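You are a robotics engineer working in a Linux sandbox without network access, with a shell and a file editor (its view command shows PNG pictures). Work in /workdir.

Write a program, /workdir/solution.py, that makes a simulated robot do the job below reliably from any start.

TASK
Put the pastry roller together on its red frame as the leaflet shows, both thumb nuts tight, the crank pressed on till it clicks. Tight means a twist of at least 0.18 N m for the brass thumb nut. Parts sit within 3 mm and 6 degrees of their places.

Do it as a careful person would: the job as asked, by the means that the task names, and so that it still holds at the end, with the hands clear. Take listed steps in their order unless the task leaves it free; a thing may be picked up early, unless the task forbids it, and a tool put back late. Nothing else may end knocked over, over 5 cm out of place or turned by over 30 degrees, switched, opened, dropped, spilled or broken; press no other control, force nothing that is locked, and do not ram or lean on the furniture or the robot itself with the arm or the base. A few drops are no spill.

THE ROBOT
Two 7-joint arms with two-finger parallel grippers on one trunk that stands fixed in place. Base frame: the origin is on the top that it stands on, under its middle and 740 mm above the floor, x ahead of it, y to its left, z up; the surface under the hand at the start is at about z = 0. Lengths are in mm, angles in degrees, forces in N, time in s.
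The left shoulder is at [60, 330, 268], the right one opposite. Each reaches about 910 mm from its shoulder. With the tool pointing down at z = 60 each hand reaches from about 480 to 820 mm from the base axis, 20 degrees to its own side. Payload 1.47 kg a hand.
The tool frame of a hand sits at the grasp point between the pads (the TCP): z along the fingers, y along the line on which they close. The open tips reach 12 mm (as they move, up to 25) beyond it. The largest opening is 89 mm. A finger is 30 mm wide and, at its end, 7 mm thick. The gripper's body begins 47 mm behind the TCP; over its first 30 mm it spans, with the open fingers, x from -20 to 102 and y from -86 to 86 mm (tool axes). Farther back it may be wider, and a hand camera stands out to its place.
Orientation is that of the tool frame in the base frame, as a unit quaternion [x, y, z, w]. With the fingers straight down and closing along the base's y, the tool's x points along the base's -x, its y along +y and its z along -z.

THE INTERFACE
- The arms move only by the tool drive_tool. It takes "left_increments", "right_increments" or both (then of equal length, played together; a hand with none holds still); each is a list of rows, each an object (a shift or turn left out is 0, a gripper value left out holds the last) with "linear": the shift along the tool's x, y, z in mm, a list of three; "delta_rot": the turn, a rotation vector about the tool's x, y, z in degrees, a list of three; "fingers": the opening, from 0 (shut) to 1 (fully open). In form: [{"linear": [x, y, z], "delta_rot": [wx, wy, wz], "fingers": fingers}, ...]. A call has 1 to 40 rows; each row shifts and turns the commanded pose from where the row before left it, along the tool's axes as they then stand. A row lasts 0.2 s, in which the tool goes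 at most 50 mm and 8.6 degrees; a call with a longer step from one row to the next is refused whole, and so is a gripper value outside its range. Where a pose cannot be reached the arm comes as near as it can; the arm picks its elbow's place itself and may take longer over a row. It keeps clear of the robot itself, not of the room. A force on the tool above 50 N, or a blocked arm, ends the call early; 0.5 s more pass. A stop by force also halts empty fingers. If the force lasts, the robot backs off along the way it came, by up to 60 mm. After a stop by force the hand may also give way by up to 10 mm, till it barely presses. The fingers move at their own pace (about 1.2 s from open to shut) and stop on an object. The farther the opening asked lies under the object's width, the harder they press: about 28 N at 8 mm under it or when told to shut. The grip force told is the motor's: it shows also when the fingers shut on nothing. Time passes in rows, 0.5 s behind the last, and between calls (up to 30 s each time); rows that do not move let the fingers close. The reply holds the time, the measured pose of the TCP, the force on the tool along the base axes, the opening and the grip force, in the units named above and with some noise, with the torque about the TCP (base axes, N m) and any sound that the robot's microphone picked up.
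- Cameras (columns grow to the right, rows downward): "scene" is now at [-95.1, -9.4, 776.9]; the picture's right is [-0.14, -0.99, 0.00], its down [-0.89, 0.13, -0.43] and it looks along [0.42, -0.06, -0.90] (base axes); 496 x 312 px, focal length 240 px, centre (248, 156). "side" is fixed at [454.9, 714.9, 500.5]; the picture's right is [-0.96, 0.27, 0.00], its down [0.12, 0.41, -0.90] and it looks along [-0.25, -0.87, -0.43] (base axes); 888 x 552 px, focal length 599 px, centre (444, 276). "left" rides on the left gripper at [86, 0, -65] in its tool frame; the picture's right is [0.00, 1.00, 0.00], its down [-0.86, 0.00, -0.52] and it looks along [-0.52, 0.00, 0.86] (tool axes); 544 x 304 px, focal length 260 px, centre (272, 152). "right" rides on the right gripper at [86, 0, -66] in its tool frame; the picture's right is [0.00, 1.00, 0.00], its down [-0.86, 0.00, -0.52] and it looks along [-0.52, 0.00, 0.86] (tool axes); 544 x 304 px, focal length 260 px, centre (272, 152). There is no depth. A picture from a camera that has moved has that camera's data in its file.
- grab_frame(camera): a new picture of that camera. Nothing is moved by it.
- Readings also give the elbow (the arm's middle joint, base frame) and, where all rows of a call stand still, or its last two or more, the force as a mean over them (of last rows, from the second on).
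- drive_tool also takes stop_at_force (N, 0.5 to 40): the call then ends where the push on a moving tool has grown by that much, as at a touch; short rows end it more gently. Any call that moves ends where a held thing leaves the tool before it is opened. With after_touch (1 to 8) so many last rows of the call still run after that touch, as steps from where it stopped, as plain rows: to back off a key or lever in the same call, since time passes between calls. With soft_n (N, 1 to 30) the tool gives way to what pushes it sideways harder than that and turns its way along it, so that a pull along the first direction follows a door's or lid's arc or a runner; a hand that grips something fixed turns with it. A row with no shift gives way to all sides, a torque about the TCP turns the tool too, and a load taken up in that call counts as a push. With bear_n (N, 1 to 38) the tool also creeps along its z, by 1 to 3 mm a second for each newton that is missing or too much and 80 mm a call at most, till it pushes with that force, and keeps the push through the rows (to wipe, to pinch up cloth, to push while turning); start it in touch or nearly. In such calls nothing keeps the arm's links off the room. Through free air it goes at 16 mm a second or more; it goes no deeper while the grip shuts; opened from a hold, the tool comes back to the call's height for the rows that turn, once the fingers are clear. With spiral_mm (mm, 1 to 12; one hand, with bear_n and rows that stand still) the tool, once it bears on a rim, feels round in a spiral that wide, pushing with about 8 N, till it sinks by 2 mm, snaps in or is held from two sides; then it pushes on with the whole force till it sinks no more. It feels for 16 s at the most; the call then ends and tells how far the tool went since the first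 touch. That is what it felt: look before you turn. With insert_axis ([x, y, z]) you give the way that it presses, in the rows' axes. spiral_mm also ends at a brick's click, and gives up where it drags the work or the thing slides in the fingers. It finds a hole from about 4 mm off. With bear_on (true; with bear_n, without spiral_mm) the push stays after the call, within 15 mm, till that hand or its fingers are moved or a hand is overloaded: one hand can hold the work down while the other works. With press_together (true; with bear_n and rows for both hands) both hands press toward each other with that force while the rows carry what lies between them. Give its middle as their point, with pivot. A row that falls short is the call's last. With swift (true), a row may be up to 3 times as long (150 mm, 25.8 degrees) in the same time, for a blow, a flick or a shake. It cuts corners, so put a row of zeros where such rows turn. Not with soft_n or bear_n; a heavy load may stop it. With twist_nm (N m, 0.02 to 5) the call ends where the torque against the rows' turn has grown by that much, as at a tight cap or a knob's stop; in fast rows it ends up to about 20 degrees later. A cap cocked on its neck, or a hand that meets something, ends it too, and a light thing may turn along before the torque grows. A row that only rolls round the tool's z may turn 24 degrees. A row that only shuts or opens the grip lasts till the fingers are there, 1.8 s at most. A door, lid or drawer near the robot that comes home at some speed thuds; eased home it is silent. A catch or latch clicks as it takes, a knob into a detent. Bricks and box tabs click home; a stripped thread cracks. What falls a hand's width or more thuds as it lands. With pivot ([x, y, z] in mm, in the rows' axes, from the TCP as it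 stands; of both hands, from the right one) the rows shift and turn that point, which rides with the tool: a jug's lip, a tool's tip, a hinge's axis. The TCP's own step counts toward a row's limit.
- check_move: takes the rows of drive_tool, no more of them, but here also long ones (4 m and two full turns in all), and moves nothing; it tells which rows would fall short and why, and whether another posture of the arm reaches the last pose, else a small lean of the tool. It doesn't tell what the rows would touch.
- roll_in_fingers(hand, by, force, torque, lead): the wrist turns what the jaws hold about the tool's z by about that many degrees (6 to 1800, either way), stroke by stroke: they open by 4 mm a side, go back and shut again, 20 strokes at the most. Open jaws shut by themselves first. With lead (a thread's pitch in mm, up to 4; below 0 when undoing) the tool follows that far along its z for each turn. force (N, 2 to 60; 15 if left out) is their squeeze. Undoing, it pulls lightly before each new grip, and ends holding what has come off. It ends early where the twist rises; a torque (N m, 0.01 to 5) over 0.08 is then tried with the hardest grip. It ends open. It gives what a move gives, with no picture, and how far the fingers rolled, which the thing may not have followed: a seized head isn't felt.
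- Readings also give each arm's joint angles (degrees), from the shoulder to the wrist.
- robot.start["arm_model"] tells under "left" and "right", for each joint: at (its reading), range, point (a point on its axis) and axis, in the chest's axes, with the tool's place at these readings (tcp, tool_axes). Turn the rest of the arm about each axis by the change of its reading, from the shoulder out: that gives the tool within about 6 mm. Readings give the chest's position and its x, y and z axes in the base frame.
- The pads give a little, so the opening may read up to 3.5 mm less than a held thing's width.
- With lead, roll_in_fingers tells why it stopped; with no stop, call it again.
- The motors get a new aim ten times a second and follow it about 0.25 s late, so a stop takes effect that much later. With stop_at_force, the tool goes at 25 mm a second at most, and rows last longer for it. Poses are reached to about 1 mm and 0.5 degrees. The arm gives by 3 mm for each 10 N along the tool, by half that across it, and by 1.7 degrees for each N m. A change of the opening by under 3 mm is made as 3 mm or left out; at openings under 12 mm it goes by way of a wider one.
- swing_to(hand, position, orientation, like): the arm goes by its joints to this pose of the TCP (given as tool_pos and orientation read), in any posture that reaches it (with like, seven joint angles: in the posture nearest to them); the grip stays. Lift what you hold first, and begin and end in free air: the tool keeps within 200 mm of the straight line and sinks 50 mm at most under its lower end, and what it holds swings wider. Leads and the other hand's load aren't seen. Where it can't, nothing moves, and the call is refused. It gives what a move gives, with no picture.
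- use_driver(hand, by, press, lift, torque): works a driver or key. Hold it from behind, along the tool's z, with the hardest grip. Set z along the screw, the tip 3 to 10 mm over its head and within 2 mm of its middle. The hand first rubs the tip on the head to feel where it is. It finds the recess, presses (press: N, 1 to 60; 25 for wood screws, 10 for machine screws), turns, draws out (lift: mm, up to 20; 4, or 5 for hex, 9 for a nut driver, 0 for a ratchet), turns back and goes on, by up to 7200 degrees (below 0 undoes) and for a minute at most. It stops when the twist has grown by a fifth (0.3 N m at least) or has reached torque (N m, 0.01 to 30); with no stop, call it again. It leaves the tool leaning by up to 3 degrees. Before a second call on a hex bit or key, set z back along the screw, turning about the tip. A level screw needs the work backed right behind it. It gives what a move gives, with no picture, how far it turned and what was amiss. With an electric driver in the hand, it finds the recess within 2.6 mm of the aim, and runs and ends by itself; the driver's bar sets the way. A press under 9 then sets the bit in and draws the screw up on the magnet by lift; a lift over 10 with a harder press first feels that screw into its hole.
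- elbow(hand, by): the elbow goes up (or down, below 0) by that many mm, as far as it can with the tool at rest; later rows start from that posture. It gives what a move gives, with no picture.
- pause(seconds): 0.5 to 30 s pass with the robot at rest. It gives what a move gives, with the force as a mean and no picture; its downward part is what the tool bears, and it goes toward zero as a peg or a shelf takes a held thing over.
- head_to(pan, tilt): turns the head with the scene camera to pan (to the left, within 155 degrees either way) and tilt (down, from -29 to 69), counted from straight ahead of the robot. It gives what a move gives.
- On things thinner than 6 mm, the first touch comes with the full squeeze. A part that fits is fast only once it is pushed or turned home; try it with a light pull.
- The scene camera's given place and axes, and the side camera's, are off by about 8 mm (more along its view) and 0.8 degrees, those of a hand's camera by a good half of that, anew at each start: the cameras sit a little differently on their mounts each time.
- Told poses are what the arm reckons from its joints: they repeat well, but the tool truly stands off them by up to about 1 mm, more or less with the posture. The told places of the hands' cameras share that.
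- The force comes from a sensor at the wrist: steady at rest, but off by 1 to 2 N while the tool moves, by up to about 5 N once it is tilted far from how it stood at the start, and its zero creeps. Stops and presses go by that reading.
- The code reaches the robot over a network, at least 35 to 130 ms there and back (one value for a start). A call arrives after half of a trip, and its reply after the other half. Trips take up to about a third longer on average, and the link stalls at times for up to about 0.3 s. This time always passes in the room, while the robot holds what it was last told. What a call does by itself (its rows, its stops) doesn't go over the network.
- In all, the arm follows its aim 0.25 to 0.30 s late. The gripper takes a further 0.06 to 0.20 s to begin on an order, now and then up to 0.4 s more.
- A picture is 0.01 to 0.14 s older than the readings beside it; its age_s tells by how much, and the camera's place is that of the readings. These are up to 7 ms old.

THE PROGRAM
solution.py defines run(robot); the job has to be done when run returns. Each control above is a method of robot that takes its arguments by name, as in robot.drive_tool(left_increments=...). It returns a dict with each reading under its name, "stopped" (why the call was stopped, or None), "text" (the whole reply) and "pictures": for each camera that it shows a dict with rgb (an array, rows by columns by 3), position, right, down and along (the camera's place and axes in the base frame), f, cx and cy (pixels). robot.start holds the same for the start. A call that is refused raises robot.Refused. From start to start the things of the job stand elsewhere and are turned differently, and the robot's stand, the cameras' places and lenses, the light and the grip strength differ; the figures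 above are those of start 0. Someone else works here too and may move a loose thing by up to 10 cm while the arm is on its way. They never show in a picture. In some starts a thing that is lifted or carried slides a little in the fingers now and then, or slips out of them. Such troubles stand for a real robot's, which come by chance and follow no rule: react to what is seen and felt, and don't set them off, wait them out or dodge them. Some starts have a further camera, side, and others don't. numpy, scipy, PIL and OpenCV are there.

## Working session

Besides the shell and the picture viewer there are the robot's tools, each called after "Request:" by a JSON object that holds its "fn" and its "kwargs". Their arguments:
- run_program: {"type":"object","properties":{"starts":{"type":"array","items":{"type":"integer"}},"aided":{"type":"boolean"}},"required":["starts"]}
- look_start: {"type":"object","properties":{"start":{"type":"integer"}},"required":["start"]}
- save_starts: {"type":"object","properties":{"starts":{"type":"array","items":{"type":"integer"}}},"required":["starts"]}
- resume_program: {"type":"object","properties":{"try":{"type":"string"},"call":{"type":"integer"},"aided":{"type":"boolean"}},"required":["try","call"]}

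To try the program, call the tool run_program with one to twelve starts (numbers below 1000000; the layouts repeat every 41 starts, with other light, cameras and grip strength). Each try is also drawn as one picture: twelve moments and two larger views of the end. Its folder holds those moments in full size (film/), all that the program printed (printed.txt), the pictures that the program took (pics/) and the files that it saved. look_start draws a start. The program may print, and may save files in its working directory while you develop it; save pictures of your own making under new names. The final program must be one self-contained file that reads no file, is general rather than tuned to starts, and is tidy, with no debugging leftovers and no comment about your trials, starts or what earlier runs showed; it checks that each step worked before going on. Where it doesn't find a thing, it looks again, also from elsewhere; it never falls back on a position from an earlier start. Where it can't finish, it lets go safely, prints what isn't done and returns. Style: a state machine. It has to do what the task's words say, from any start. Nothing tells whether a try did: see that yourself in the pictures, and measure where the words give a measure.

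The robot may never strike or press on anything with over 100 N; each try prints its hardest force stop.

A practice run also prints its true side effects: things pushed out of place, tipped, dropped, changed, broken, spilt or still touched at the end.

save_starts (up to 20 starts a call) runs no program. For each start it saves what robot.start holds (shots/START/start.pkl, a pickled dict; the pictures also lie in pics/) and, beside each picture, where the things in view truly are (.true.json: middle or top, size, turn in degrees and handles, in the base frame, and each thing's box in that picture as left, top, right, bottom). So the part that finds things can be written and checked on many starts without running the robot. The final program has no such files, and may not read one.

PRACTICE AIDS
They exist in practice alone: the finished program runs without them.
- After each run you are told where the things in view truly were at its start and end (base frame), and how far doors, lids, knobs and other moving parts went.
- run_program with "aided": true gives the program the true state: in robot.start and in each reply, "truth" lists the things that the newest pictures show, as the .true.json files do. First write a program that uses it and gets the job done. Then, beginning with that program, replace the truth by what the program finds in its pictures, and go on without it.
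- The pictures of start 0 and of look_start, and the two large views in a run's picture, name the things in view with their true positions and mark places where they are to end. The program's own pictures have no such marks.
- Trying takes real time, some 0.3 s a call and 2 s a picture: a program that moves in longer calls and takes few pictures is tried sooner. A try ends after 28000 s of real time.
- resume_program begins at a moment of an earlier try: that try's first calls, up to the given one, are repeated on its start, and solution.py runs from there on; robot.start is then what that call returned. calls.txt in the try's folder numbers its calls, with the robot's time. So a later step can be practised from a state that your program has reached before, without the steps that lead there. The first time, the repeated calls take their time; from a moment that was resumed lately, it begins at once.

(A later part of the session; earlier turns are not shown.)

```bash
cd /workdir; cat src/00_head.py src/10_pose.py src/20_solids.py src/30_things.py
```

```text
"""Assembles the pastry roller on its red frame, step by step as its leaflet shows.

Lengths are in mm, angles in degrees and forces in N.  A pose is a 4 x 4 matrix.
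"""
import functools
import itertools
import math

import cv2
import numpy as np
from scipy.spatial.transform import Rotation


# ---------------------------------------------------------------- poses

X, Y, Z = np.eye(3)


def pose(position=(0, 0, 0), turn=None):
    matrix = np.eye(4)
    matrix[:3, 3] = position
    if turn is not None:
        matrix[:3, :3] = turn
    return matrix


def shift(x=0.0, y=0.0, z=0.0):
    return pose((x, y, z))


def spin(vector):
    """The pose that turns by a rotation vector."""
    return pose(turn=cv2.Rodrigues(np.radians(np.asarray(vector, float)))[0])


def nudge(six):
    """The pose with the given three shifts and rotation vector."""
    return shift(*six[:3]) @ spin(six[3:])


def flat(x, y, z, yaw):
    return shift(x, y, z) @ spin(Z * yaw)


def inverse(matrix):
    return pose(-matrix[:3, :3].T @ matrix[:3, 3], matrix[:3, :3].T)


def carry(matrix, points):
    return np.asarray(points, float) @ matrix[:3, :3].T + matrix[:3, 3]


def turn_of(matrix):
    return Rotation.from_matrix(matrix[:3, :3]).as_rotvec(degrees=True)


def heading_of(vectors):
    return np.degrees(np.arctan2(vectors[..., 1], vectors[..., 0]))


def yaw_of(matrix):  #dev
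    return heading_of(matrix[:3, 0])  #dev


def raised(matrix, height):
    return shift(z=max(height - matrix[2, 3], 0.0)) @ matrix


def norm(vectors):
    return np.sqrt(np.einsum("...i,...i->...", vectors, vectors))


def largest(vectors):
    return np.maximum(np.maximum(vectors[..., 0], vectors[..., 1]), vectors[..., 2])


def unit(vectors):
    return vectors / np.maximum(norm(vectors), 1e-9)[..., None]


def first_of(option):
    return option[0]


# ---------------------------------------------------------------- solids
#
# Every solid tells its edges as seen from an eye (points, tangents, the way out of the solid
# or zero at an inner edge, and which of them face the eye), whether it hides points from
# that eye, and how far points are from it.

SKIN = 0.35


def along(length, step):
    count = max(1, round(length / step))
    return (np.arange(count) + 0.5) / count


def circle(centre, axis, radius, step):
    first = unit(np.cross(axis, X if abs(axis[0]) < 0.9 else Y))
    second = np.cross(axis, first)
    angle = 2 * np.pi * along(max(2 * np.pi * radius, 10 * step), step)[:, None]
    out = np.cos(angle) * first + np.sin(angle) * second
    return centre + radius * out, np.cross(axis, out), out


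class Box:
    def __init__(self, xs, ys, zs, rounded=0.0):
        self.low, self.high = np.array([xs, ys, zs], float).T
        self.rounded = rounded
        self.sampled = {}

    def sample(self, step):
        axes, rows = np.eye(3), []
        middle, half = (self.low + self.high) / 2, (self.high - self.low) / 2
        for k, one, two in itertools.product(range(3), (-1, 1), (-1, 1)):
            first, second = one * axes[k - 1], two * axes[k - 2]
            for t in along(2 * half[k], step):
                point = middle + half * (first + second + (2 * t - 1) * axes[k])
                rows.append((point, axes[k], first, second))
        return np.array(rows).transpose(1, 0, 2)

    def edges(self, eye, step):
        if step not in self.sampled:
            self.sampled[step] = self.sample(step)
        points, tangents, first, second = self.sampled[step]
        ray = eye - points
        sees_first, sees_second = np.sum(ray * first, 1) > 0, np.sum(ray * second, 1) > 0
        outline = sees_first != sees_second
        out = unit(np.cross(tangents, ray))
        out *= (np.sign(np.sum(out * (first + second), 1)) * outline)[:, None]
        if self.rounded:
            return points + self.rounded * (out - first - second), tangents, out, outline
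        return points, tangents, out, sees_first | sees_second

    def hides(self, points, eye):
        ray, skin = eye - points + 1e-9, SKIN + 0.3 * self.rounded
        one, two = (self.low + skin - points) / ray, (self.high - skin - points) / ray
        enter, leave = largest(np.minimum(one, two)), -largest(-np.maximum(one, two))
        return (leave > np.maximum(enter, 0)) & (enter < 1)

    def distance(self, points):
        beyond = np.maximum(self.low - points, points - self.high)
        return norm(np.maximum(beyond, 0)) + np.minimum(largest(beyond), 0)

    def hull(self):
        return np.array(list(itertools.product(*zip(self.low, self.high))))


class Rod:
    def __init__(self, start, end, radius):
        self.start, self.end, self.radius = np.array(start, float), np.array(end, float), radius
        self.length = norm(self.end - self.start)
        self.axis = (self.end - self.start) / self.length

    def edges(self, eye, step):
        pieces = []
        for centre, face in ((self.start, -self.axis), (self.end, self.axis)):
            points, tangents, radial = circle(centre, self.axis, self.radius, step)
            ray = eye - points
            sees_face, sees_side = ray @ face > 0, np.sum(ray * radial, 1) > 0
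            out = unit(np.cross(tangents, ray))
            out *= (np.sign(np.sum(out * (radial + face), 1)) * (sees_face != sees_side))[:, None]
            pieces.append((points, tangents, out, sees_face | sees_side))
        toward = eye - self.start
        toward = toward - (toward @ self.axis) * self.axis
        cosine = min(1.0, self.radius / max(norm(toward), 1e-9))
        line = self.start + along(self.length, step)[:, None] * (self.end - self.start)
        ones = np.ones((len(line), 1))
        for side in (-1, 1):
            out = cosine * unit(toward) + side * math.sqrt(1 - cosine ** 2) * np.cross(self.axis, unit(toward))
            pieces.append((line + self.radius * out, ones * self.axis, ones * out, ones[:, 0] * cosine < 1))
        return [np.concatenate(column) for column in zip(*pieces)]

    def hides(self, points, eye):
        offset, ray = points - self.start, eye - points
        height, climb = offset @ self.axis, ray @ self.axis + 1e-9
        offset, ray = offset - height[:, None] * self.axis, ray - climb[:, None] * self.axis
        a, b = np.sum(ray * ray, 1) + 1e-12, np.sum(offset * ray, 1)
        spread = b * b - a * (np.sum(offset * offset, 1) - (self.radius - SKIN) ** 2)
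        root = np.sqrt(np.maximum(spread, 0))
        one, two = (SKIN - height) / climb, (self.length - SKIN - height) / climb
        enter = np.maximum((-b - root) / a, np.minimum(one, two))
        leave = np.minimum((-b + root) / a, np.maximum(one, two))
        return (spread > 0) & (leave > np.maximum(enter, 0)) & (enter < 1)

    def distance(self, points):
        offset = points - self.start
        height = offset @ self.axis
        beside = norm(offset - height[..., None] * self.axis) - self.radius
        beyond = np.maximum(-height, height - self.length)
        return np.hypot(np.maximum(beside, 0), np.maximum(beyond, 0)) + np.minimum(np.maximum(beside, beyond), 0)

    def hull(self):
        return np.concatenate([circle(centre, self.axis, self.radius, self.radius / 2.5)[0]
                               for centre in (self.start, self.end)])


class Bore:
    """The rim of a hole in a face that looks along the axis."""

    def __init__(self, centre, axis, radius):
        self.centre, self.axis, self.radius = np.array(centre, float), np.array(axis, float), radius

    def edges(self, eye, step):
        points, tangents, _ = circle(self.centre, self.axis, self.radius, step * 0.7)
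        return points, tangents, 0 * points, unit(eye - points) @ self.axis > 0.2


def upright(x, y, zs, radius):
    return Rod((x, y, zs[0]), (x, y, zs[1]), radius)


def lying(x, ys, z, radius):
    return Rod((x, ys[0], z), (x, ys[1], z), radius)


class Shape:
    """A rigid thing made of solids."""

    def __init__(self, solids, bores=()):
        self.solids, self.bores = list(solids), list(bores)
        hulls = [solid.hull() for solid in self.solids]
        self.hull, self.splits = np.concatenate(hulls), np.cumsum([len(hull) for hull in hulls])[:-1]
        self.middle = (self.hull.min(0) + self.hull.max(0)) / 2
        self.corners = np.array(list(itertools.product(*zip(self.hull.min(0), self.middle, self.hull.max(0)))))

    def hides(self, points, eye):
        return np.any([solid.hides(points, eye) for solid in self.solids], 0)

    def distance(self, points):
        return np.min([solid.distance(points) for solid in self.solids], 0)

    def cloud(self, step):
        """Points that lie a step apart on the solids' surfaces."""
        clouds = []
        for solid in self.solids:
            hull = solid.hull()
            lines = [np.linspace(low, high, 1 + math.ceil((high - low) / step))
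                     for low, high in zip(hull.min(0), hull.max(0))]
            points = np.stack(np.meshgrid(*lines), -1).reshape(-1, 3)
            clouds += [points[np.abs(solid.distance(points) + 0.4 * step) < 0.6 * step], hull]
        return np.concatenate(clouds)

    def edges(self, eye, step):
        """Points, tangents and outward directions of all edges, and which of them show."""
        pieces = [piece.edges(eye, step) for piece in self.solids + self.bores]
        points, tangents, out, shows = [np.concatenate(column) for column in zip(*pieces)]
        owner = np.concatenate([np.full(len(piece[0]), k) for k, piece in enumerate(pieces)])
        shows &= ~self.hides(points, eye)
        for k, solid in enumerate(self.solids):
            shows &= (owner == k) | (owner >= len(self.solids)) | (solid.distance(points) > SKIN)
        beside = points + out
        out[self.hides(beside + 300 * unit(beside - eye), eye)] = 0
        return points, tangents, out, shows


# ---------------------------------------------------------------- the things of the job
#
# A part's own axes are the frame's when it is in place: the rollers lie along y, the crank is
# on the side of -y, the chute on the side of -x and z is up.

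SIDE_Y, POST_X, POST_RADIUS = 70.0, 20.0, 4.0
DECK_Z, SHORT_POST_Z, STUD_Z = 55.0, 146.0, 162.0
PEG_X, PEG_Y, PEG_SHOULDER_Z, PEG_Z = -56.0, 40.0, 92.5, 99.0
BLOCK_HEIGHT, SPACER_HEIGHT, BRIDGE_HEIGHT, NUT_HEIGHT = 30.0, 9.0, 24.0, 18.0
NOTCH_Z, SHAFT_RADIUS, ROLLER_RADIUS = 20.3, 4.5, 18.0
STUB_ROOT_Y, STUB_END_Y, CRANK_THROW = -90.0, -100.0, 52.0


def pin(x, y, low, high, radius):
    return [upright(x, y, (low, high - 1.2), radius), upright(x, y, (high - 2.2, high), radius - 1.2)]


def post_height(x, y):
    return STUD_Z if x * y < 0 else SHORT_POST_Z


def link(y, height):
    """The two bosses that slide over a pair of posts, and their holes."""
    return ([upright(x, y, (0, height), 7.9) for x in (-POST_X, POST_X)],
            [Bore((x, y, height), Z, 4.4) for x in (-POST_X, POST_X)])


def frame_shapes():
    body = [Box((-74.8, 44.8), (-99.8, 99.8), (0.3, 7), 0.5), Box((-65.5, 33.3), (-81.5, 81.5), (4, DECK_Z - 1), 2)]
    pins = []
    for side in (-1, 1):
        for x in (-POST_X, POST_X):
            pins += pin(x, side * SIDE_Y, DECK_Z - 3, post_height(x, side), POST_RADIUS - 0.1)
        pins += [upright(PEG_X, side * PEG_Y, (DECK_Z - 3, PEG_SHOULDER_Z), 5.9)]
        pins += pin(PEG_X, side * PEG_Y, PEG_SHOULDER_Z - 3, PEG_Z, 3)
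    return Shape(body), Shape(pins)


def block_shape():
    bosses, holes = link(0, BLOCK_HEIGHT)
    web = [Box((-20, 20), (-7, 7), (0, NOTCH_Z))]
    web += [Box(xs, (-7, 7), (0, BLOCK_HEIGHT)) for xs in ((-20, -5.5), (5.5, 20))]
    return Shape(bosses + web, holes)


def spacer_shape():
    bosses, holes = link(0, SPACER_HEIGHT)
    return Shape(bosses + [Box((-20, 20), (-7, 7), (0, SPACER_HEIGHT))], holes)


def bridge_shape():
    solids, holes = [Box((-10.6, 10.6), (-SIDE_Y, SIDE_Y), (16, BRIDGE_HEIGHT - 0.2))], []
    for y in (-SIDE_Y, SIDE_Y):
        bosses, bores = link(y, BRIDGE_HEIGHT)
        solids += bosses + [Box((-20, 20), (y - 7, y + 7), (0, BRIDGE_HEIGHT))]
        holes += bores
    return Shape(solids, holes)


def roller_shape(driven):
    solids = [lying(0, (-60.2, 60.2), 0, ROLLER_RADIUS),
              lying(0, (STUB_ROOT_Y if driven else -81, 81), 0, SHAFT_RADIUS)]
    return Shape(solids + [lying(0, (STUB_END_Y, STUB_ROOT_Y + 1), 0, 3)] * driven)


def chute_shape():
    walls = [Box((-27, 27), ys, (0, 18)) for ys in ((-56, -52.5), (52.5, 56))]
    return Shape([Box((-27, 27), (-56, 56), (0, 4))] + walls, [Bore((0, y, 4), Z, 3.5) for y in (-PEG_Y, PEG_Y)])


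def nut_shape():
    return Shape([upright(0, 0, (0, 7), 8), upright(0, 0, (6.3, NUT_HEIGHT - 0.7), 12.8)],
                 [Bore((0, 0, NUT_HEIGHT), Z, 4)])


def crank_shape():
    return Shape([lying(0, (-18, 0), 0, 9.8), Box((0, 58), (-18, -12), (-5.5, 5.5)),
                  lying(CRANK_THROW, (-52, -18), 0, 9.8), lying(CRANK_THROW, (-56, -51), 0, 7)],
                 [Bore((0, 0, 0), Y, 3.6)])


def tip_reach(opening):
    """How far the finger tips stand beyond the TCP."""
    return math.sqrt(59.0 ** 2 - (opening / 2 - 7.5) ** 2) - 34.0


def finger_solids(opening):
    gap, tip = opening / 2, tip_reach(opening)
    steps = ((7.5, 0, 17), (11.5, 17, 38), (17, 38, 50), (30, 50, 58), (58 - 0.37 * gap, 58, 110))
    return [Box((-15, 15), sorted((side * gap, side * (gap + thickness))), (tip - back, tip - front))
            for side in (-1, 1) for thickness, front, back in steps]


@functools.cache
def hand_shape(opening):
    """The gripper with its camera, and the room that they sweep as they back off."""
    return Shape(finger_solids(opening) + [
        Box((-21, 21), (-50, 50), (-77, -47)), Box((-38, 38), (-53, 53), (-160, -77)),
        Box((-62, -35), (-19, 19), (-200, -77)), Box((68, 104), (-17, 17), (-200, -48)),
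        Box((30, 80), (-9, 9), (-200, -70)), upright(0, 0, (-290, -160), 46)])


REVERSED = spin(Z * 180)


class Kind:
    """A kind of thing.

    It is told by its marks: a colour for all of it, or colours with the pieces that have them.  Its
    rests are the ways it can lie on a top, the right way up first.  Its twins are the turns after
    which it looks the same.  A pinch is a point in it and the line on which the jaws close there.
    From a tipped pose it falls over to the right way up.
    """

    def __init__(self, name, shape, marks, pinches=(), toppled=(), tipped=(), twins=(REVERSED,), inner=0.2):
        self.name, self.shape, self.pinches = name, shape, pinches
        self.marks = [(marks, shape)] if isinstance(marks, str) else marks
        self.size = np.ptp(shape.hull, axis=0).max()
        self.inner, self.cloud = inner, shape.cloud(4.0 if pinches else 6.0)
        self.rests = [self.grounded(spin(vector)) for vector in (0 * Z, *toppled)]
        self.tipped = [self.grounded(spin(vector)) for vector in tipped]
        self.twins = [np.eye(4), *twins]

    def skin(self):
        return self.shape.cloud(0.9)

    def gap(self, one, two):
        """How far apart two places are, where twins count as the same."""
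        corners = self.shape.corners
        return min(norm(carry(one, corners) - carry(two @ twin, corners)).max() for twin in self.twins)

    def lowest(self, place):
        return carry(place, self.shape.hull)[:, 2].min()

    def grounded(self, place):
        return shift(z=-self.lowest(place)) @ place

    def can_rest(self, place):
        return any(rest[2, :3] @ (place @ twin)[2, :3] > 0.99 for rest in self.rests for twin in self.twins)


FRAME_BODY, FRAME_PINS = frame_shapes()
WOODEN_MARKS = [("pale", Shape([lying(0, (-90, -61), 0, 3.5), lying(0, (61, 81), 0, 3.5)])),
                ("pale", Shape([lying(0, (STUB_END_Y + 1, -84), 0, 3.5)])),
                ("wood", Shape(roller_shape(True).solids[:1]))]
ROLLED = (spin(Y * 11), spin(Y * -11))
FLIPPED = shift(z=SPACER_HEIGHT) @ spin(X * 180)
ROUND_BARREL = [((0, y, 0), X) for y in (0, -12, 12)]
ACROSS_AND_ALONG = (Y, X)

FRAME = Kind("frame", Shape(FRAME_BODY.solids + FRAME_PINS.solids), [("red", FRAME_BODY)], twins=())
BLOCK = Kind("bearing block", block_shape(), "dark", [((0, 0, 15), axis) for axis in ACROSS_AND_ALONG],
             toppled=(X * 90, X * 180))
SPACER = Kind("spacer", spacer_shape(), "blue", [((0, 0, 4.5), axis) for axis in ACROSS_AND_ALONG],
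              toppled=(X * 90,), twins=(REVERSED, FLIPPED, FLIPPED @ REVERSED))
DRIVE_ROLLER = Kind("wooden roller", roller_shape(True), WOODEN_MARKS, ROUND_BARREL, twins=ROLLED)
TOP_ROLLER = Kind("white roller", roller_shape(False), "pale", ROUND_BARREL,
                  twins=[REVERSED, *ROLLED, *(REVERSED @ twin for twin in ROLLED)])
BRIDGE = Kind("bridge", bridge_shape(), "pale", [((0, 0, 20), X), ((-16, SIDE_Y, 12), Y)],
              toppled=(Y * 90, Y * 180))
NUT = Kind("thumb nut", nut_shape(), "gold", [((0, 0, 12), Y)], toppled=(Y * 90, Y * 180),
           twins=[spin(Z * angle) for angle in range(30, 360, 30)], inner=0.5)
CHUTE = Kind("chute", chute_shape(), "pale", [((0, 54.25, 12), Y), ((-16, 54.25, 12), Y), ((0, 0, 2), X)],
             toppled=(Y * 90, X * 90, Y * 180))
CRANK = Kind("crank", crank_shape(), [("red", Shape(crank_shape().solids[2:]))],
             [((26, -15, 0), Y), ((CRANK_THROW, -37, 0), X)], toppled=(X * 180,), tipped=(Y * -64, Y * -76), twins=())
```

```bash
cd /workdir; cat src/40_vision.py src/45_find.py
```

```text
# ---------------------------------------------------------------- pictures

CAMERA_IN_TOOL = pose((86.3, 0, -66), np.array([[0, 1, 0], [-0.8566, 0, -0.516], [-0.516, 0, 0.8566]]).T)
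MOUNT_SLACK = np.array([3.0, 3.0, 6.0, 0.6, 0.6, 0.6])
HEADING_STEP = 15


class Camera:
    """What is learnt about a hand camera: how it truly sits, and how the wooden top looks in it."""

    def __init__(self):
        self.error = np.zeros(6)
        self.calibrated = False
        self.wood = None


def grown(mask, pixels):
    size = 2 * abs(pixels) + 1
    change = cv2.dilate if pixels > 0 else cv2.erode
    return change(mask.astype(np.uint8), cv2.getStructuringElement(cv2.MORPH_ELLIPSE, (size, size))) > 0


def sample(image, pixels):
    pixels = pixels.astype(np.float32)
    return cv2.remap(image, pixels[..., 0], pixels[..., 1], cv2.INTER_LINEAR, borderMode=cv2.BORDER_REPLICATE)


class View:
    """One picture of a hand camera."""

    def __init__(self, picture, camera, tool, opening):
        self.focal, self.centre = picture["f"], np.array([picture["cx"], picture["cy"]]) - 0.5
        self.rgb = np.asarray(picture["rgb"])
        self.size = self.rgb.shape[:2]
        self.camera, self.tool, self.opening = camera, tool, opening
        self.load = []

    @property
    def eye(self):
        return self.tool @ CAMERA_IN_TOOL @ nudge(self.camera.error)

    def project(self, points):
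        local = carry(inverse(self.eye), points)
        return local[..., :2] / np.maximum(local[..., 2:], 12.0) * self.focal + self.centre

    def ground(self, pixels, height):
        """Where the rays of pixels meet a level plane."""
        eye = self.eye
        rays = (np.asarray(pixels, float) - self.centre) / self.focal @ eye[:3, :2].T + eye[:3, 2]
        return eye[:3, 3] + rays * (height - eye[2, 3]) / np.minimum(rays[..., 2:], -0.05)

    def within(self, pixels, rim=2):
        return np.all((pixels >= rim) & (pixels <= np.array(self.size[::-1]) - 1 - rim), -1)

    def paint(self, shape, place):
        """The mask of the pixels that a shape covers."""
        mask = np.zeros(self.size, np.uint8)
        corners = np.round(np.clip(self.project(carry(place, shape.hull)), -9000, 9000) * 8).astype(np.int32)
        for outline in np.split(corners, shape.splits):
            cv2.fillConvexPoly(mask, cv2.convexHull(outline), 1, shift=3)
        return mask > 0

    def roots(self):
        return np.sqrt(self.rgb.astype(np.float32) + 6)

    def tones(self):
        """Lightness, warmth and greenness of every pixel, counted from those of the wood."""
        red, green, blue = np.log(cv2.GaussianBlur(self.rgb.astype(np.float32), (0, 0), 0.7) + 8).transpose(2, 0, 1)
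        tones = np.stack([(red + green) / 2, red - blue, green - (red + blue) / 2], 2)
        some = tones[::4, ::4]
        if self.camera.wood is None:
            ahead = self.ground(np.mgrid[:self.size[0]:4, :self.size[1]:4][::-1].transpose(1, 2, 0), 0)[..., 0]
            self.camera.wood = np.median(some[(ahead > 100) & (ahead < 430) & (some[..., 1] > 0.15)], 0)
        wooden = np.all(np.abs(some - self.camera.wood) < (0.8, 0.17, 0.06), 2)
        return tones - (np.median(some[wooden], 0) if wooden.mean() > 0.04 else self.camera.wood).astype(np.float32)

    def colours(self):
        """Masks of the pixels of each colour."""
        light, warm, green = self.tones.transpose(2, 0, 1)
        red, blue = (green < -0.22) & (warm > -0.25), warm < -0.92
        dark = ((light < -0.3) & (warm < -0.2) & (light + 2 * warm < -1.05) | (light + warm < -0.95)) & ~blue & ~red
        pale = (warm < -0.27) & (light > -0.75) & ~blue & ~red
        gold = (green > 0.11) & (warm > -0.3) | (light > 0.36) & (green > 0.0) & (warm < -0.12)
        wood = ~(red | blue | dark | pale | gold) & (warm < 0.45)
        glare = (light > 0.36) & grown(gold, 7)
        return {"red": red, "blue": blue, "dark": dark, "pale": pale, "gold": gold | glare, "wood": wood}

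    def edge_distances(self):
        """For each heading on the table, how many pixels it is to the nearest edge that runs that way."""
        smooth = cv2.GaussianBlur(self.roots, (0, 0), 0.9)
        vivid = 2 * smooth - smooth.mean(2, keepdims=True)
        slopes = np.stack([cv2.Sobel(vivid, cv2.CV_32F, *order) for order in ((1, 0), (0, 1))], 3)
        slopes = np.take_along_axis(slopes, norm(slopes).argmax(2)[..., None, None], 2)[:, :, 0]
        across, down = (100 * slopes).astype(np.int16).transpose(2, 0, 1).copy()
        rows, columns = np.nonzero(cv2.Canny(across, down, 130, 230, L2gradient=True))
        pixels, tangents = np.column_stack([columns, rows]), unit(slopes[rows, columns, ::-1] * (-1, 1))
        headings = heading_of(self.ground(pixels + tangents, 0) - self.ground(pixels, 0))
        distances = []
        for heading in range(0, 180, HEADING_STEP):
            elsewhere = np.ones(self.size, np.uint8)
            elsewhere[rows, columns] = np.abs((headings - heading + 90) % 180 - 90) > 20
            distances.append(cv2.distanceTransform(elsewhere, cv2.DIST_L2, 3))
        return np.array(distances)

    def fingers(self, margin):
        """The mask of the hand's own fingers, with a margin in pixels."""
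        return grown(self.paint(Shape(finger_solids(self.opening)), self.tool), margin)

    def seek_edges(self, pixels, normals, reach, colour=None):
        """How far along its normal the nearest strong edge lies from each pixel, and its contrast.

        With a colour, only the borders of that colour count as edges.
        """
        image = self.roots if colour is None else np.dstack([self.colours[colour].astype(np.float32) * 2] * 3)
        steps = np.arange(-reach - 1, reach + 1.01, 0.5)
        line, aside = pixels[:, None] + steps[:, None] * normals[:, None], normals[:, None, ::-1] * (-1, 1)
        profile = sum(sample(image, line + side * aside) for side in (-1, 0, 1)) / 3
        change, steps = profile[:, 2:] - profile[:, :-2], steps[1:-1]
        grey = change.mean(2, keepdims=True)
        contrast = np.sqrt(grey[..., 0] ** 2 + 4 * np.mean((change - grey) ** 2, 2)).astype(float)
        peaks = (contrast[:, 1:-1] >= contrast[:, 2:]) & (contrast[:, 1:-1] > contrast[:, :-2])
        merit = peaks * contrast[:, 1:-1] * np.exp(-0.5 * (steps[1:-1] / (0.6 * reach)) ** 2)
        rows, best = np.arange(len(pixels)), merit.argmax(1) + 1
        before, peak, after = (contrast[rows, best + k] for k in (-1, 0, 1))
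        fine = np.clip(0.25 * (before - after) / np.minimum(before - 2 * peak + after, -1e-6), -0.5, 0.5)
        return steps[best] + fine, np.where(merit.max(1) > 0, peak, 0.0)


# ---------------------------------------------------------------- fitting shapes to pictures

class Edges:
    """The edges of a shape that show in a view, and the edges of the picture that lie next to them."""

    def __init__(self, shape, place, view, blocked, others, reach, colour):
        eye = view.eye
        distance = norm(carry(place, shape.middle) - eye[:3, 3])
        step = 2.0 ** np.clip(round(math.log2(3.0 * distance / view.focal)), 0, 2)
        points, tangents, out, shows = shape.edges(carry(inverse(place), eye[:3, 3]), step)
        points, tangents, self.outline = carry(place, points), tangents @ place[:3, :3].T, norm(out) > 0
        pixels = view.project(points)
        self.expected = np.sum(shows & self.outline)
        shows &= (self.outline | (colour is None)) & view.within(pixels, 3) & (carry(inverse(eye), points)[:, 2] > 30)
        shows[shows] = ~blocked[tuple(np.round(pixels[shows]).astype(int).T[::-1])]
        for other, at in [*others, *view.load]:
            shows[shows] = ~other.hides(carry(inverse(at), points[shows]), carry(inverse(at), eye[:3, 3]))
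        self.points, self.pixels, self.outline = points[shows], pixels[shows], self.outline[shows]
        self.normals = unit(view.project(self.points + 0.1 * tangents[shows]) - self.pixels)[:, ::-1] * (-1, 1)
        self.local = carry(inverse(eye), self.points)
        rate = view.focal / self.local[:, 2:]
        depthward = -np.sum(self.normals * self.local[:, :2], 1, keepdims=True) / self.local[:, 2:]
        self.slope = rate * np.hstack([self.normals, depthward])
        self.offsets, self.contrast = (view.seek_edges(self.pixels, self.normals, reach, colour) if shows.any()
                                       else np.zeros((2, 0)))
        self.view = view

    def by_pose(self, pivot):
        """How the edges move in the picture as the shape is nudged about a pivot."""
        slope = self.slope @ (inverse(pivot) @ self.view.eye)[:3, :3].T
        return np.hstack([slope, np.radians(np.cross(carry(inverse(pivot), self.points), slope))])

    def by_mount(self):
        return -np.hstack([self.slope, np.radians(np.cross(self.local, self.slope))])


class Fit:
    """Moves a shape till its edges lie on those of the pictures.

    The slack tells how far it may be shifted along and turned about the pivot's axes.  The
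    others are shapes that may hide it.  The given cameras' mounts are fitted too.
    """

    def __init__(self, shape, guess, views, slack, pivot=None, others=(), reaches=(4, 2.5, 1.5, 1.5), cameras=(),
                 margin=2, colour=None):
        pivot = shift(*carry(guess, shape.middle)) if pivot is None else pivot
        slack = np.concatenate([np.maximum(slack, 1e-4)] + [MOUNT_SLACK] * len(cameras))
        state = np.concatenate([np.zeros(6)] + [camera.error for camera in cameras])
        masks = [view.fingers(margin if view.camera.calibrated else 14) for view in views]
        self.place = guess
        for reach in reaches:
            self.edges = [Edges(shape, self.place, view, mask, others, reach, colour)
                          for view, mask in zip(views, masks)]
            slopes = np.vstack([np.hstack([edges.by_pose(pivot @ shift(*state[:3]))]
                                          + [edges.by_mount() * (edges.view.camera is camera) for camera in cameras])
                                for edges in self.edges])
            offsets, contrast, outline = (np.concatenate([getattr(edges, name) for edges in self.edges])
                                          for name in ("offsets", "contrast", "outline"))
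            trust = np.clip((contrast - 0.15) / 0.6, 0, 1) * np.where(outline, 1.0, 0.5) / 0.8 ** 2
            change = np.zeros(len(state))
            for _ in range(8):
                weighted = slopes.T * (trust / (1 + ((offsets - slopes @ change) / (0.3 * reach)) ** 2))
                change = np.linalg.solve(weighted @ slopes + np.diag(slack ** -2.0),
                                         weighted @ offsets - state / slack ** 2)
            state += change
            self.place = pivot @ nudge(state[:6]) @ inverse(pivot) @ guess
            for k, camera in enumerate(cameras):
                camera.error = state[6 * k + 6:6 * k + 12].copy()
        met = np.clip((contrast - 0.15) / 0.3, 0, 1) * np.exp(-((offsets - slopes @ change) / 0.9) ** 4)
        self.moved = state[:6]
        self.seen = outline.sum() / max(sum(edges.expected for edges in self.edges), 1)
        self.support = met[outline].sum() / (outline.sum() + 2)
        self.detail = met[~outline].sum() / ((~outline).sum() + 2)


# ---------------------------------------------------------------- finding things

ON_TOP = np.array([8.0, 8.0, 0.3, 0.0, 0.0, 12.0])
ASKEW = np.array([8.0, 8.0, 8.0, 8.0, 8.0, 12.0])


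class Stencil:
    """A thing in one of its rests as seen from above, for a quick search through a picture.

    It has points on the level edges, with their headings, and points of each colour.  They are
    counted from an anchor, which has the first colour.
    """

    def __init__(self, kind, rest):
        self.colour, mark = kind.marks[0]
        anchor = carry(rest, mark.solids[0].hull().mean(0))
        self.height, self.place, self.pitch = anchor[2], shift(*-anchor) @ rest, kind.size ** 0.75 / 8
        points, tangents, _, shows = kind.shape.edges(carry(inverse(self.place), 2000 * Z), 2.0)
        points, tangents = carry(self.place, points), tangents @ rest[:3, :3].T
        level = shows & (np.abs(tangents[:, 2]) < 0.6)
        points, tangents = points[level], tangents[level]
        rarity = np.cumsum(np.sum(np.abs(tangents @ tangents.T) > 0.7, 1) ** -0.6)
        chosen = np.searchsorted(rarity, along(72, 1) * rarity[-1])
        self.points, self.headings = points[chosen], heading_of(tangents[chosen])
        self.marks = [(colour, carry(self.place, np.random.default_rng(0).choice(mark.cloud(4.0), 24)))
                      for colour, mark in kind.marks]

    def spots(self, view, coloured, level, wanted):
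        """Where the anchor may be, judging by the colour."""
        points = view.ground(np.argwhere(coloured)[:, ::-1], level + self.height)
        cells = np.round(points[norm(points - view.eye[:3, 3]) < 600] / self.pitch) @ (1, 1j, 0)
        spots = np.outer(np.unique(cells), (1, -1j, 0)).real * self.pitch + (level + self.height) * Z
        return spots[wanted(spots)]

    def guesses(self, view, level, wanted):
        """Places at which the stencil suits the picture, each with a score."""
        clear = ~view.fingers(3 if view.camera.calibrated else 14)
        distances = np.pad(np.where(clear, view.edge_distances, 99), ((0, 0), (1, 1), (1, 1)), constant_values=99)
        coloured = {colour: np.pad(grown(view.colours[colour], round(self.pitch / 2)) & clear, 1)
                    for colour, _ in self.marks}
        spots, found = self.spots(view, grown(view.colours[self.colour], 1) & clear, level, wanted), []
        to_eye = inverse(view.eye)
        local = carry(to_eye, spots).astype(np.float32)

        def pixels(origins, offsets):
            x, y, depth = origins.T[..., None] + (to_eye[:3, :3] @ offsets.T).astype(np.float32)[:, None]
            scale = view.focal / np.maximum(depth, 12)
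            return tuple(np.clip(side * scale + centre + 1.5, 0, size + 1).astype(np.int32)
                         for side, centre, size in zip((y, x), view.centre[::-1].tolist(), view.size))

        for yaw in 360 * along(2 * np.pi * norm(self.points).max(), 1.7 * self.pitch):
            filled = np.min([coloured[colour][pixels(local, carry(spin(Z * yaw), points))].mean(1)
                             for colour, points in self.marks], 0)
            some = np.flatnonzero(filled > 0.4)
            ways = np.round((self.headings + yaw) / HEADING_STEP).astype(int) % len(distances)
            misses = distances[(ways, *pixels(local[some], carry(spin(Z * yaw), self.points)))]
            leeway = 1 + 0.8 * self.pitch * view.focal / local[some, 2:]
            scores = np.maximum(1 - (misses / leeway) ** 2, 0).mean(1) * np.minimum(filled[some] + 0.3, 1)
            found += [(scores[k], flat(*spots[some[k]], yaw) @ self.place)
                      for k in np.argsort(-scores)[:12] if scores[k] > 0.3]
        return found


@functools.cache
def stencil(kind, rest):
    return Stencil(kind, kind.rests[rest])


def guesses(view, kind, rests, level, wanted):
    """The most likely places of a kind of thing in one view."""
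    kept = []
    for rest in rests:
        spots = []
        for score, place in sorted(stencil(kind, rest).guesses(view, level, wanted), key=lambda guess: -guess[0]):
            spot = carry(place, kind.shape.middle)
            close = [other for at, other in spots if norm(spot - at) < 0.4 * kind.size]
            if len(close) < 3 and len(spots) < 12 and all(kind.gap(place, other) > kind.size / 8 for other in close):
                spots.append((spot, place))
        kept += [place for _, place in spots]
    return kept


class Sighting:
    """A thing fitted to views from a guess, and how well they bear it out."""

    def __init__(self, kind, guess, views, slack=ON_TOP, others=(), **options):
        self.kind = kind
        self.fit = Fit(kind.shape, guess, views, slack, others=others, **options)
        self.place = self.fit.place
        self.spot = carry(self.place, kind.shape.middle)
        inside, beside = np.zeros((len(kind.marks), 2)), np.zeros(2)
        for view in views:
            clear, whole = ~view.fingers(3), view.paint(kind.shape, self.place)
            for other, at in others:
                if norm(carry(at, other.middle) - view.eye[:3, 3]) < norm(self.spot - view.eye[:3, 3]):
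                    clear &= ~view.paint(other, at)
            cores = [grown(view.paint(mark, self.place), -1) & clear for _, mark in kind.marks]
            inside += [(view.colours[colour][core].sum(), core.sum()) for (colour, _), core in zip(kind.marks, cores)]
            if cores[0].any():
                rim = grown(whole, 5) & ~grown(whole, 2) & clear
                unlike = norm((view.tones[rim] - np.median(view.tones[cores[0]], 0)) / (0.3, 0.2, 0.1)) > 1
                beside += np.maximum(view.colours["wood"][rim], 0.65 * unlike).sum(), rim.sum()
        self.filled, self.apart = np.min((inside[:, 0] + 1) / (inside[:, 1] + 2)), (beside[0] + 3) / (beside[1] + 3)
        coloured = min(1.0, self.filled / 0.45)
        edges = (1 - kind.inner) * self.fit.support + kind.inner * self.fit.detail
        self.likeness = edges * (0.7 + 0.3 * coloured)
        self.merit = edges * coloured * min(1.0, self.apart / 0.75)
        self.proof = self.merit * min(1.0, self.fit.seen / 0.85)


def showing(views, shape, place):
    """The views that hold most of a shape."""
    return [view for view in views if view.within(view.project(carry(place, shape.corners))).mean() > 0.5]


def overlap(one, two):
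    """Whether two things, each with a kind and a place, claim the same piece of the top."""
    first, second = ({*map(tuple, carry(thing.place, thing.kind.cloud)[:, :2] // 5)} for thing in (one, two))
    return len(first & second) > 0.2 * min(len(first), len(second))


def search(kind, views, rests, level=0.0, wanted=lambda spots: spots[:, 0] > -100, others=(), slack=ON_TOP):
    """Sightings of a kind of thing at different spots, the best first."""
    first = [Sighting(kind, guess, [view], others=others, reaches=(6, 4, 2.5, 1.5))
             for view in views for guess in guesses(view, kind, rests, level, wanted)]
    kept = []
    for sighting in sorted(first, key=lambda found: -found.proof):
        if sighting.proof > 0.3 and sum(norm(sighting.spot - other.spot) < 30 for other in kept) < 3:
            kept.append(sighting)
    found = []
    for sighting in kept:
        fitting = [view for view in showing(views, kind.shape, sighting.place) if view.camera.calibrated]
        reaches = (8, 6, 4, 2.5, 1.5, 1.5)[0 if slack is ASKEW else 2:]
        found.append(Sighting(kind, sighting.place, fitting, slack, others, reaches=reaches) if fitting else sighting)
    found.sort(key=lambda sighting: -sighting.merit)
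    return [one for k, one in enumerate(found) if not any(overlap(one, two) for two in found[:k])]


def calibrate(rough, views):
    """Fits the frame and the cameras' mounts together; gives the frame's sighting."""
    cameras = [camera for camera in {view.camera for view in views} if sum(view.camera is camera for view in views) > 1]
    slack, rough = (30, 30, 0, 0, 0, 8), shift(z=-rough[2, 3]) @ rough
    body = Fit(FRAME_BODY, rough, views, slack, reaches=(24, 16, 10, 6, 4, 3), cameras=cameras, colour="red").place
    both_ways = [body @ shift(*FRAME_BODY.middle) @ spin(Z * yaw) @ shift(*-FRAME_BODY.middle) for yaw in (0, 180)]
    pins = [Fit(FRAME_PINS, place, views, (1, 1, 1, 0, 0, 0.3), reaches=(3, 2, 1.5)) for place in both_ways]
    place = both_ways[np.argmax([fit.support for fit in pins])]
    for camera in cameras:
        camera.calibrated = True
    return Sighting(FRAME, place, views, slack, reaches=(4, 2.5, 1.5, 1.5, 1.5), cameras=cameras, margin=4)
```

```bash
cd /workdir; cat src/50_arm.py src/60_room.py
```

```text
# ---------------------------------------------------------------- the arms

FINGERS_DOWN = spin(Y * 180)
FULL_OPENING = 88.8
UPPER_ARM, FOREARM, WRIST = np.array([[52.5, 0, 293], [-77.5, 0, 342.5], [-76, 0, 246.8]])


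def turns(axis, angles):
    """Rotation matrices about one axis, for one angle or many."""
    angles = np.radians(angles)[..., None, None]
    cross = np.cross(np.eye(3), axis)
    return np.eye(3) + np.sin(angles) * cross + (1 - np.cos(angles)) * (cross @ cross)


class Kinematics:
    """The postures of one arm, with its elbow up."""

    def __init__(self, model, chest):
        self.shoulder = np.array(model["point"][0]) + chest
        self.signs = np.where(np.arange(7) % 2, 1.0, np.sign(model["axis"][0][2]))
        self.limits = np.array(model["range"])

    def links(self, joints):
        """Where the elbow and the wrist are, and the tool's pose."""
        matrices = [turns(axis, angle) for axis, angle in zip((Z, Y, Z, Y, Z, Y, Z), joints * self.signs)]
        upper = matrices[0] @ matrices[1] @ matrices[2]
        lower = upper @ matrices[3]
        hand = lower @ matrices[4] @ matrices[5]
        elbow = self.shoulder + upper @ UPPER_ARM
        wrist = elbow + lower @ FOREARM
        return elbow, wrist, pose(wrist + hand @ WRIST, hand @ matrices[6] @ turns(Z, 180.0))

    def tool(self, joints):
        return self.links(joints)[2]

    def postures(self, tool):
        """Joint angles that reach a pose, for a fan of angles of the last joint."""
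        last = np.arange(-172.0, 173.0, 2.0)
        wrist = tool[:3, :3] @ turns(Z, -last - 180)
        reach = tool[:3, 3] - wrist @ WRIST - self.shoulder
        cosine = (norm(reach) ** 2 - UPPER_ARM @ UPPER_ARM - FOREARM @ FOREARM) / (2 * norm(UPPER_ARM) * norm(FOREARM))
        bend = np.degrees(np.arccos(np.clip(cosine, -1, 1)) + math.atan2(UPPER_ARM[0], UPPER_ARM[2])
                          - math.atan2(FOREARM[0], FOREARM[2]))
        local, reach, hinge = unit(UPPER_ARM @ turns(Y, bend) + FOREARM), unit(reach), wrist[:, :, 1]
        first = unit(reach - hinge * np.sum(reach * hinge, 1)[:, None])
        share = local[:, 2:] / np.sum(reach * first, 1)[:, None]
        valid = (np.abs(cosine) < 1) & (np.abs(share[:, 0]) < 1)
        found = []
        for side in (-1, 1):
            forward = first * share + side * np.cross(hinge, first) * np.sqrt(np.maximum(1 - share ** 2, 0))
            across = unit(reach - forward * local[:, 2:]) * np.sign(local[:, :1])
            lower = np.stack([across, np.cross(forward, across), forward], 2)
            upper, rest = lower @ turns(Y, -bend), lower.transpose(0, 2, 1) @ wrist
            lean = np.where(upper[:, 2, 0] > 0, -1.0, 1.0)
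            angles = np.degrees([np.arctan2(lean * upper[:, 1, 2], lean * upper[:, 0, 2]),
                                 lean * np.arccos(np.clip(upper[:, 2, 2], -1, 1)),
                                 np.arctan2(lean * upper[:, 2, 1], -lean * upper[:, 2, 0]), np.radians(bend),
                                 np.arctan2(-rest[:, 0, 1], rest[:, 1, 1]),
                                 np.arctan2(-rest[:, 2, 0], rest[:, 2, 2]), np.radians(last)])
            found.append((angles.T * self.signs)[valid])
        return np.concatenate(found)

    def best(self, tool):
        """The most natural posture for a pose and its strain; (None, inf) where there is none."""
        joints = self.postures(tool)
        room = np.minimum(joints - self.limits[:, 0], self.limits[:, 1] - joints)
        swivel = np.abs(joints[:, 2] * np.sin(np.radians(joints[:, 1])))
        fit = (room.min(1) > 3) & (swivel < 20) & (np.abs(joints[:, 4]) < 110) & (joints[:, 5] > 8)
        fit &= (joints[:, 3] > 36) & (np.abs(joints[:, 0]) < 160)
        if not fit.any():
            return None, math.inf
        strain = np.sum(np.maximum(1 - room / (30, 30, 30, 25, 30, 30, 50), 0) ** 2, 1) * 4
        strain += (swivel / 12) ** 2 + (joints[:, 2] / 120) ** 2 + (joints[:, 4] / 90) ** 2
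        strain += np.maximum(1 - (joints[:, 3] - 23) / 40, 0) ** 2 * 6 + np.maximum(1 - joints[:, 5] / 30, 0) ** 2 * 3
        pick = np.argmin(np.where(fit, strain, math.inf))
        return joints[pick], strain[pick]


class Trouble(Exception):
    """A step did not go as planned."""


class Arm:
    """One arm with its gripper and camera."""

    def __init__(self, robot, hand):
        self.robot, self.hand = robot, hand
        self.kinematics = Kinematics(robot.start["arm_model"][hand], np.array(robot.start["chest position"]))
        self.camera = Camera()
        self.take(robot.start)
        self.aim = self.tool

    def take(self, reply):
        """Notes the readings of a reply."""
        def reading(name):
            return np.array(reply[f"{self.hand}_{name}"], float)

        self.tool = pose(reading("tool_pos"), Rotation.from_quat(reading("orientation")).as_matrix())
        self.force, self.torque, self.joints = reading("contact_force"), reading("ft_torque"), reading("joint angles")
        self.opening, self.squeeze = float(reading("grip_width")), float(reading("grip_force"))
        self.stopped, self.text = reply["stopped"], reply["text"]
        self.short = f"{self.hand} hand out of reach" in self.text
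        self.heard_click = any("snap" in line or "click" in line for line in self.text.splitlines() if "heard" in line)

    def holds(self, width):
        return self.opening > width - min(4, width / 2)

    def call(self, control, **arguments):
        """Runs a control that decides by itself where the tool ends."""
        self.take(getattr(self.robot, control)(hand=self.hand, **arguments))
        self.aim = self.tool

    def rows(self, way, stride, swing=8.4):
        """The rows that lead from the commanded pose through the poses of a way."""
        rows, at = [], self.aim
        for goal in way:
            step, turn = goal[:3, 3] - at[:3, 3], turn_of(inverse(at) @ goal)
            count = max(1, math.ceil(norm(step) / stride), math.ceil(norm(turn) / swing))
            for k in range(count):
                axes = (at @ spin(turn * k / count))[:3, :3]
                rows.append({"linear": (step @ axes / count).tolist(), "delta_rot": (turn / count).tolist()})
            at = goal
        return rows

    def drive(self, *way, stride=45.0, opening=None, rest=0, **options):
        """Moves through the poses of a way; True if it got to the end."""
        rows = self.rows(way, stride) + [{} for _ in range(rest)]
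        if opening is not None:
            rows[0]["fingers"] = min(opening / FULL_OPENING, 1.0)
        for first in range(0, len(rows), 40):
            self.take(self.robot.drive_tool(**{f"{self.hand}_increments": rows[first:first + 40]}, **options))
            if self.stopped or self.short:
                self.aim = self.tool
                return False
        self.aim = way[-1] if way else self.aim
        return True

    def go(self, *way, **options):
        """Moves through free air."""
        if not self.drive(*way, **options):
            raise Trouble(f"the {self.hand} arm: {self.stopped or 'a pose is out of reach'}")
        if norm(self.tool[:3, 3] - self.aim[:3, 3]) > 2.5:
            self.aim = self.tool

    def reaches(self, *way):
        """Asks the robot whether it can follow a way."""
        rows = self.rows(way if len(way) < 30 else [way[0], *way[1:-4:2], *way[-4:]], 400.0, 90.0)
        return "fall short" not in self.robot.check_move(**{f"{self.hand}_increments": rows[:40]})["text"]

    def grip(self, opening):
        self.drive(opening=opening, rest=1)

    def step_to(self, goal, **options):
        """Moves to a pose nearby, allowing for a part of what the tool stands off its aim."""
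        return self.drive(shift(*0.3 * (self.aim - self.tool)[:3, 3]) @ goal, rest=2, **options)

    def arc(self, start, goal):
        """A way between two poses that turns the joints evenly; the start lies near the tool."""
        joints, _ = self.kinematics.best(goal)
        if joints is None:
            raise Trouble(f"the {self.hand} arm has no posture for a pose")
        first, last = self.kinematics.tool(self.joints), self.kinematics.tool(joints)
        count = 1 + int(max(norm(goal[:3, 3] - start[:3, 3]) / 42, norm(turn_of(inverse(first) @ goal)) / 8,
                            abs(joints[6] - self.joints[6]) / 8))
        way = []
        for share in np.arange(1, count) / count:
            between = self.kinematics.tool(self.joints + share * (joints - self.joints))
            between[:3, 3] += (1 - share) * (start - first)[:3, 3] + share * (goal - last)[:3, 3]
            between[0, 3] = min(between[0, 3], max(start[0, 3], goal[0, 3], 380))
            between[2, 3] = (1 - share) * start[2, 3] + share * goal[2, 3]
            way.append(between)
        return way + [goal]

    def swing(self, goal):
        """Goes by the joints to a pose high over the table and into its most natural posture; True if it did."""
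        joints, _ = self.kinematics.best(goal)
        try:
            self.call("swing_to", position=goal[:3, 3].tolist(), like=joints.tolist(),
                      orientation=Rotation.from_matrix(goal[:3, :3]).as_quat().tolist())
        except self.robot.Refused:
            return False
        return not self.stopped

    def raise_elbow(self):
        if abs(self.joints[2] * math.sin(math.radians(self.joints[1]))) > 14:
            self.call("elbow", by=200)

    def look(self):
        return View(self.robot.grab_frame(camera=self.hand)["pictures"][self.hand], self.camera, self.tool, self.opening)



# ---------------------------------------------------------------- the room

CELL = 5.0
CELLS = np.stack(np.meshgrid(np.arange(-100, 760, CELL), np.arange(-950, 600, CELL), 0.0, indexing="ij"), -1)[:, :, 0]
STANDS = Shape([upright(60, y, zs, radius) for y in (-330, 330) for zs, radius in (((0, 12), 64), ((0, 330), 50))]
               + [upright(0, 0, (0, 110), 50), Rod((0, 0, 100), (-50, 0, 450), 30)])
STANDS_CLOUD = STANDS.cloud(10.0)
OVERHANGS = Shape([Box((-40, 160), (y - 100, y + 100), (30, 400)) for y in (-330, 330)])


def distances_to(mask):
    return CELL * cv2.distanceTransform((~mask).view(np.uint8), cv2.DIST_L2, 5)


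def cell_of(points):
    indices = np.round((np.asarray(points)[..., :2] - CELLS[0, 0, :2]) / CELL).astype(int)
    return tuple(np.clip(indices, 0, np.array(CELLS.shape[:2]) - 1).T)


def footprint(points):
    mask = np.zeros(CELLS.shape[:2], bool)
    mask[cell_of(points)] = True
    return mask


class Room:
    """What is known of the place: the bare wood, the leaflets behind it, the frame and the parts."""

    def __init__(self):
        self.bare = np.zeros(CELLS.shape[:2], bool)
        self.frame, self.measured, self.built, self.loose = None, False, [], []
        self.backdrop = self.strange = np.zeros((0, 3))

    def note_wood(self, view):
        """Marks the wood that a view shows; brown drawings on a leaflet don't join the top's front."""
        _, labels = cv2.connectedComponents(grown(view.colours["wood"] & ~view.fingers(4), -1).view(np.uint8))
        pixels = view.project(CELLS)
        inside = view.within(pixels) & (carry(inverse(view.eye), CELLS)[..., 2] > 30)
        pieces = np.zeros(self.bare.shape, int)
        pieces[inside] = labels[tuple(np.round(pixels[inside]).astype(int).T[::-1])]
        self.bare |= np.isin(pieces, pieces[CELLS[..., 0] < 400]) & (pieces > 0)

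    def search_table(self, kind, views, rests):
        """Sightings of a kind of part on or at the wood round the frame."""
        near = distances_to(self.bare) < 45

        def on_wood(spots):
            return (spots[:, 0] > -30) & (np.abs(spots[:, 1] - self.frame[1, 3]) < 520) & near[cell_of(spots)]

        return search(kind, views, rests, 0.0, on_wood, self.shapes())

    def search_frame(self, kind, views, rests):
        """Sightings of a kind of part that has fallen on the frame's deck or on the work."""
        top = max([DECK_Z + 20] + [carry(place, built.shape.hull)[:, 2].max() for built, place in self.built])
        levels = [(DECK_Z, ON_TOP)] + [(level, ASKEW) for level in np.arange(DECK_Z + 5, top + 10, 13)]
        return [found for level, slack in levels
                for found in search(kind, views, rests, level, self.is_over_frame, self.shapes(), slack)]

    def is_over_frame(self, spots, margin=15):
        return FRAME_BODY.distance(carry(inverse(self.frame), spots * (1, 1, 0) + 40 * Z)) < margin

    def is_in_the_work(self, thing):
        """Whether a thing would reach into the frame or into what is on it."""
        points = carry(thing.place, thing.kind.cloud)
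        return any(np.mean(shape.distance(carry(inverse(at), points)) < -1.5) > 0.03 for shape, at in self.shapes())

    def lying(self, kind):
        return [thing for thing in self.loose if thing.kind is kind]

    def neighbours(self, thing):
        """The loose parts that lie close to one, the closest first."""
        points = carry(thing.place, thing.kind.cloud)
        gaps = [(Obstacles.gap(other.kind.shape, other.place, points), other) for other in self.loose if other is not thing]
        return [other for gap, other in sorted(gaps, key=first_of) if gap < 30]

    def outline(self):
        """Takes all that rises behind the wood for leaflets, and all else that is unknown for low things."""
        self.bare |= grown(footprint(self.cloud()), 2)
        xs, ys, (frame_x, frame_y) = CELLS[:, 0, 0], CELLS[0, :, 1], self.frame[:2, 3]
        hidden = ~grown(grown(self.bare, -1), 1) | (CELLS[..., 0] > xs[-24])
        deep = cv2.morphologyEx(hidden.view(np.uint8), cv2.MORPH_OPEN, np.ones((21, 1), np.uint8)) > 0
        fronts = xs[np.argmax(deep & (CELLS[..., 0] > frame_x + 125), 0)] - CELL
        wall = np.median(fronts[np.abs(ys - frame_y) < 150]) + 185
        self.backdrop = np.array([(min(front + 0.72 * z, wall), y, z)
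                                  for front, y in zip(fronts[::2], ys[::2]) for z in range(0, 480, 12)])
        edges = CELLS[~grown(self.bare, 1) & grown(self.bare, 5) & (CELLS[..., 0] < fronts)]
        self.strange = np.vstack([edges + 15 * Z, edges + 35 * Z])

    def standing(self):
        """The frame and what is on it, as kinds and places."""
        return [(FRAME, self.frame)] + self.built

    def shapes(self):
        return [(kind.shape, place) for kind, place in self.standing()]

    def cloud(self, without=None):
        things = self.standing() + [(thing.kind, thing.place) for thing in self.loose if thing is not without]
        return np.vstack([carry(place, kind.cloud) for kind, place in things])

    def obstacles(self, without=None):
        return Obstacles(self.cloud(without), self.backdrop, self.strange)

    def free_spots(self, radius):
        """Spots on the wood that have so much room round them, with the room that each has."""
        room = distances_to(~self.bare | footprint(self.cloud()))[::4, ::4]
        spots = CELLS[::4, ::4]
        offset = spots - self.frame[:3, 3]
        good = (room > radius) & (spots[..., 0] > 130) & (offset[..., 0] < 130) & (np.abs(offset[..., 1]) < 360)
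        return spots[good], room[good]


class Obstacles:
    """Points on all that a hand must keep clear of."""

    def __init__(self, things, backdrop, strange):
        self.points = np.vstack([things, backdrop, STANDS_CLOUD])
        self.margins = np.repeat([0.0, 7.0, 7.0], [len(things), len(backdrop), len(STANDS_CLOUD)])
        self.tall, self.strange = np.vstack([things[things[:, 2] > 90], backdrop[::3]]), strange

    @staticmethod
    def gap(shape, place, points, margins=0.0):
        """The least distance from a shape to points, as far as 30 mm."""
        local = carry(inverse(place), points)
        near = largest(np.maximum(shape.corners[0] - local, local - shape.corners[-1])) < 37
        return np.min(shape.distance(local[near]) - np.broadcast_to(margins, len(points))[near], initial=30.0)

    def clearance(self, shape, place):
        return self.gap(shape, place, self.points, self.margins)

    def load_clearance(self, kind, place):
        """A carried part also has to stay out of the room round the arms' stands."""
        return min(self.clearance(kind.shape, place), OVERHANGS.distance(carry(place, kind.shape.hull)).min() + 10)

    def cost(self, arm, tool, opening):
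        """How awkward it is for an arm to be at a pose; infinite where it can't be."""
        joints, strain = arm.kinematics.best(tool)
        if joints is None:
            return math.inf
        hand = hand_shape(round(opening))
        elbow, wrist, _ = arm.kinematics.links(joints)
        gap = min(self.clearance(hand, tool), Rod(wrist, elbow, 70).distance(self.tall).min())
        if gap < 1.5 or carry(tool, hand.hull)[:, 2].min() < 0.5:
            return math.inf
        spots = np.array([tool[:2, 3], wrist[:2]])
        crowding = max(230 - norm(spots - arm.kinematics.shoulder[:2] * (1, -1)).min(), 0) / 6
        crowding += max(140 - norm(spots).min(), 0) / 12
        return (strain + crowding + 6 * max(1 - gap / 12, 0) ** 2
                + 3 * np.clip(1 - self.gap(hand, tool, self.strange) / 8, 0, 2))
```

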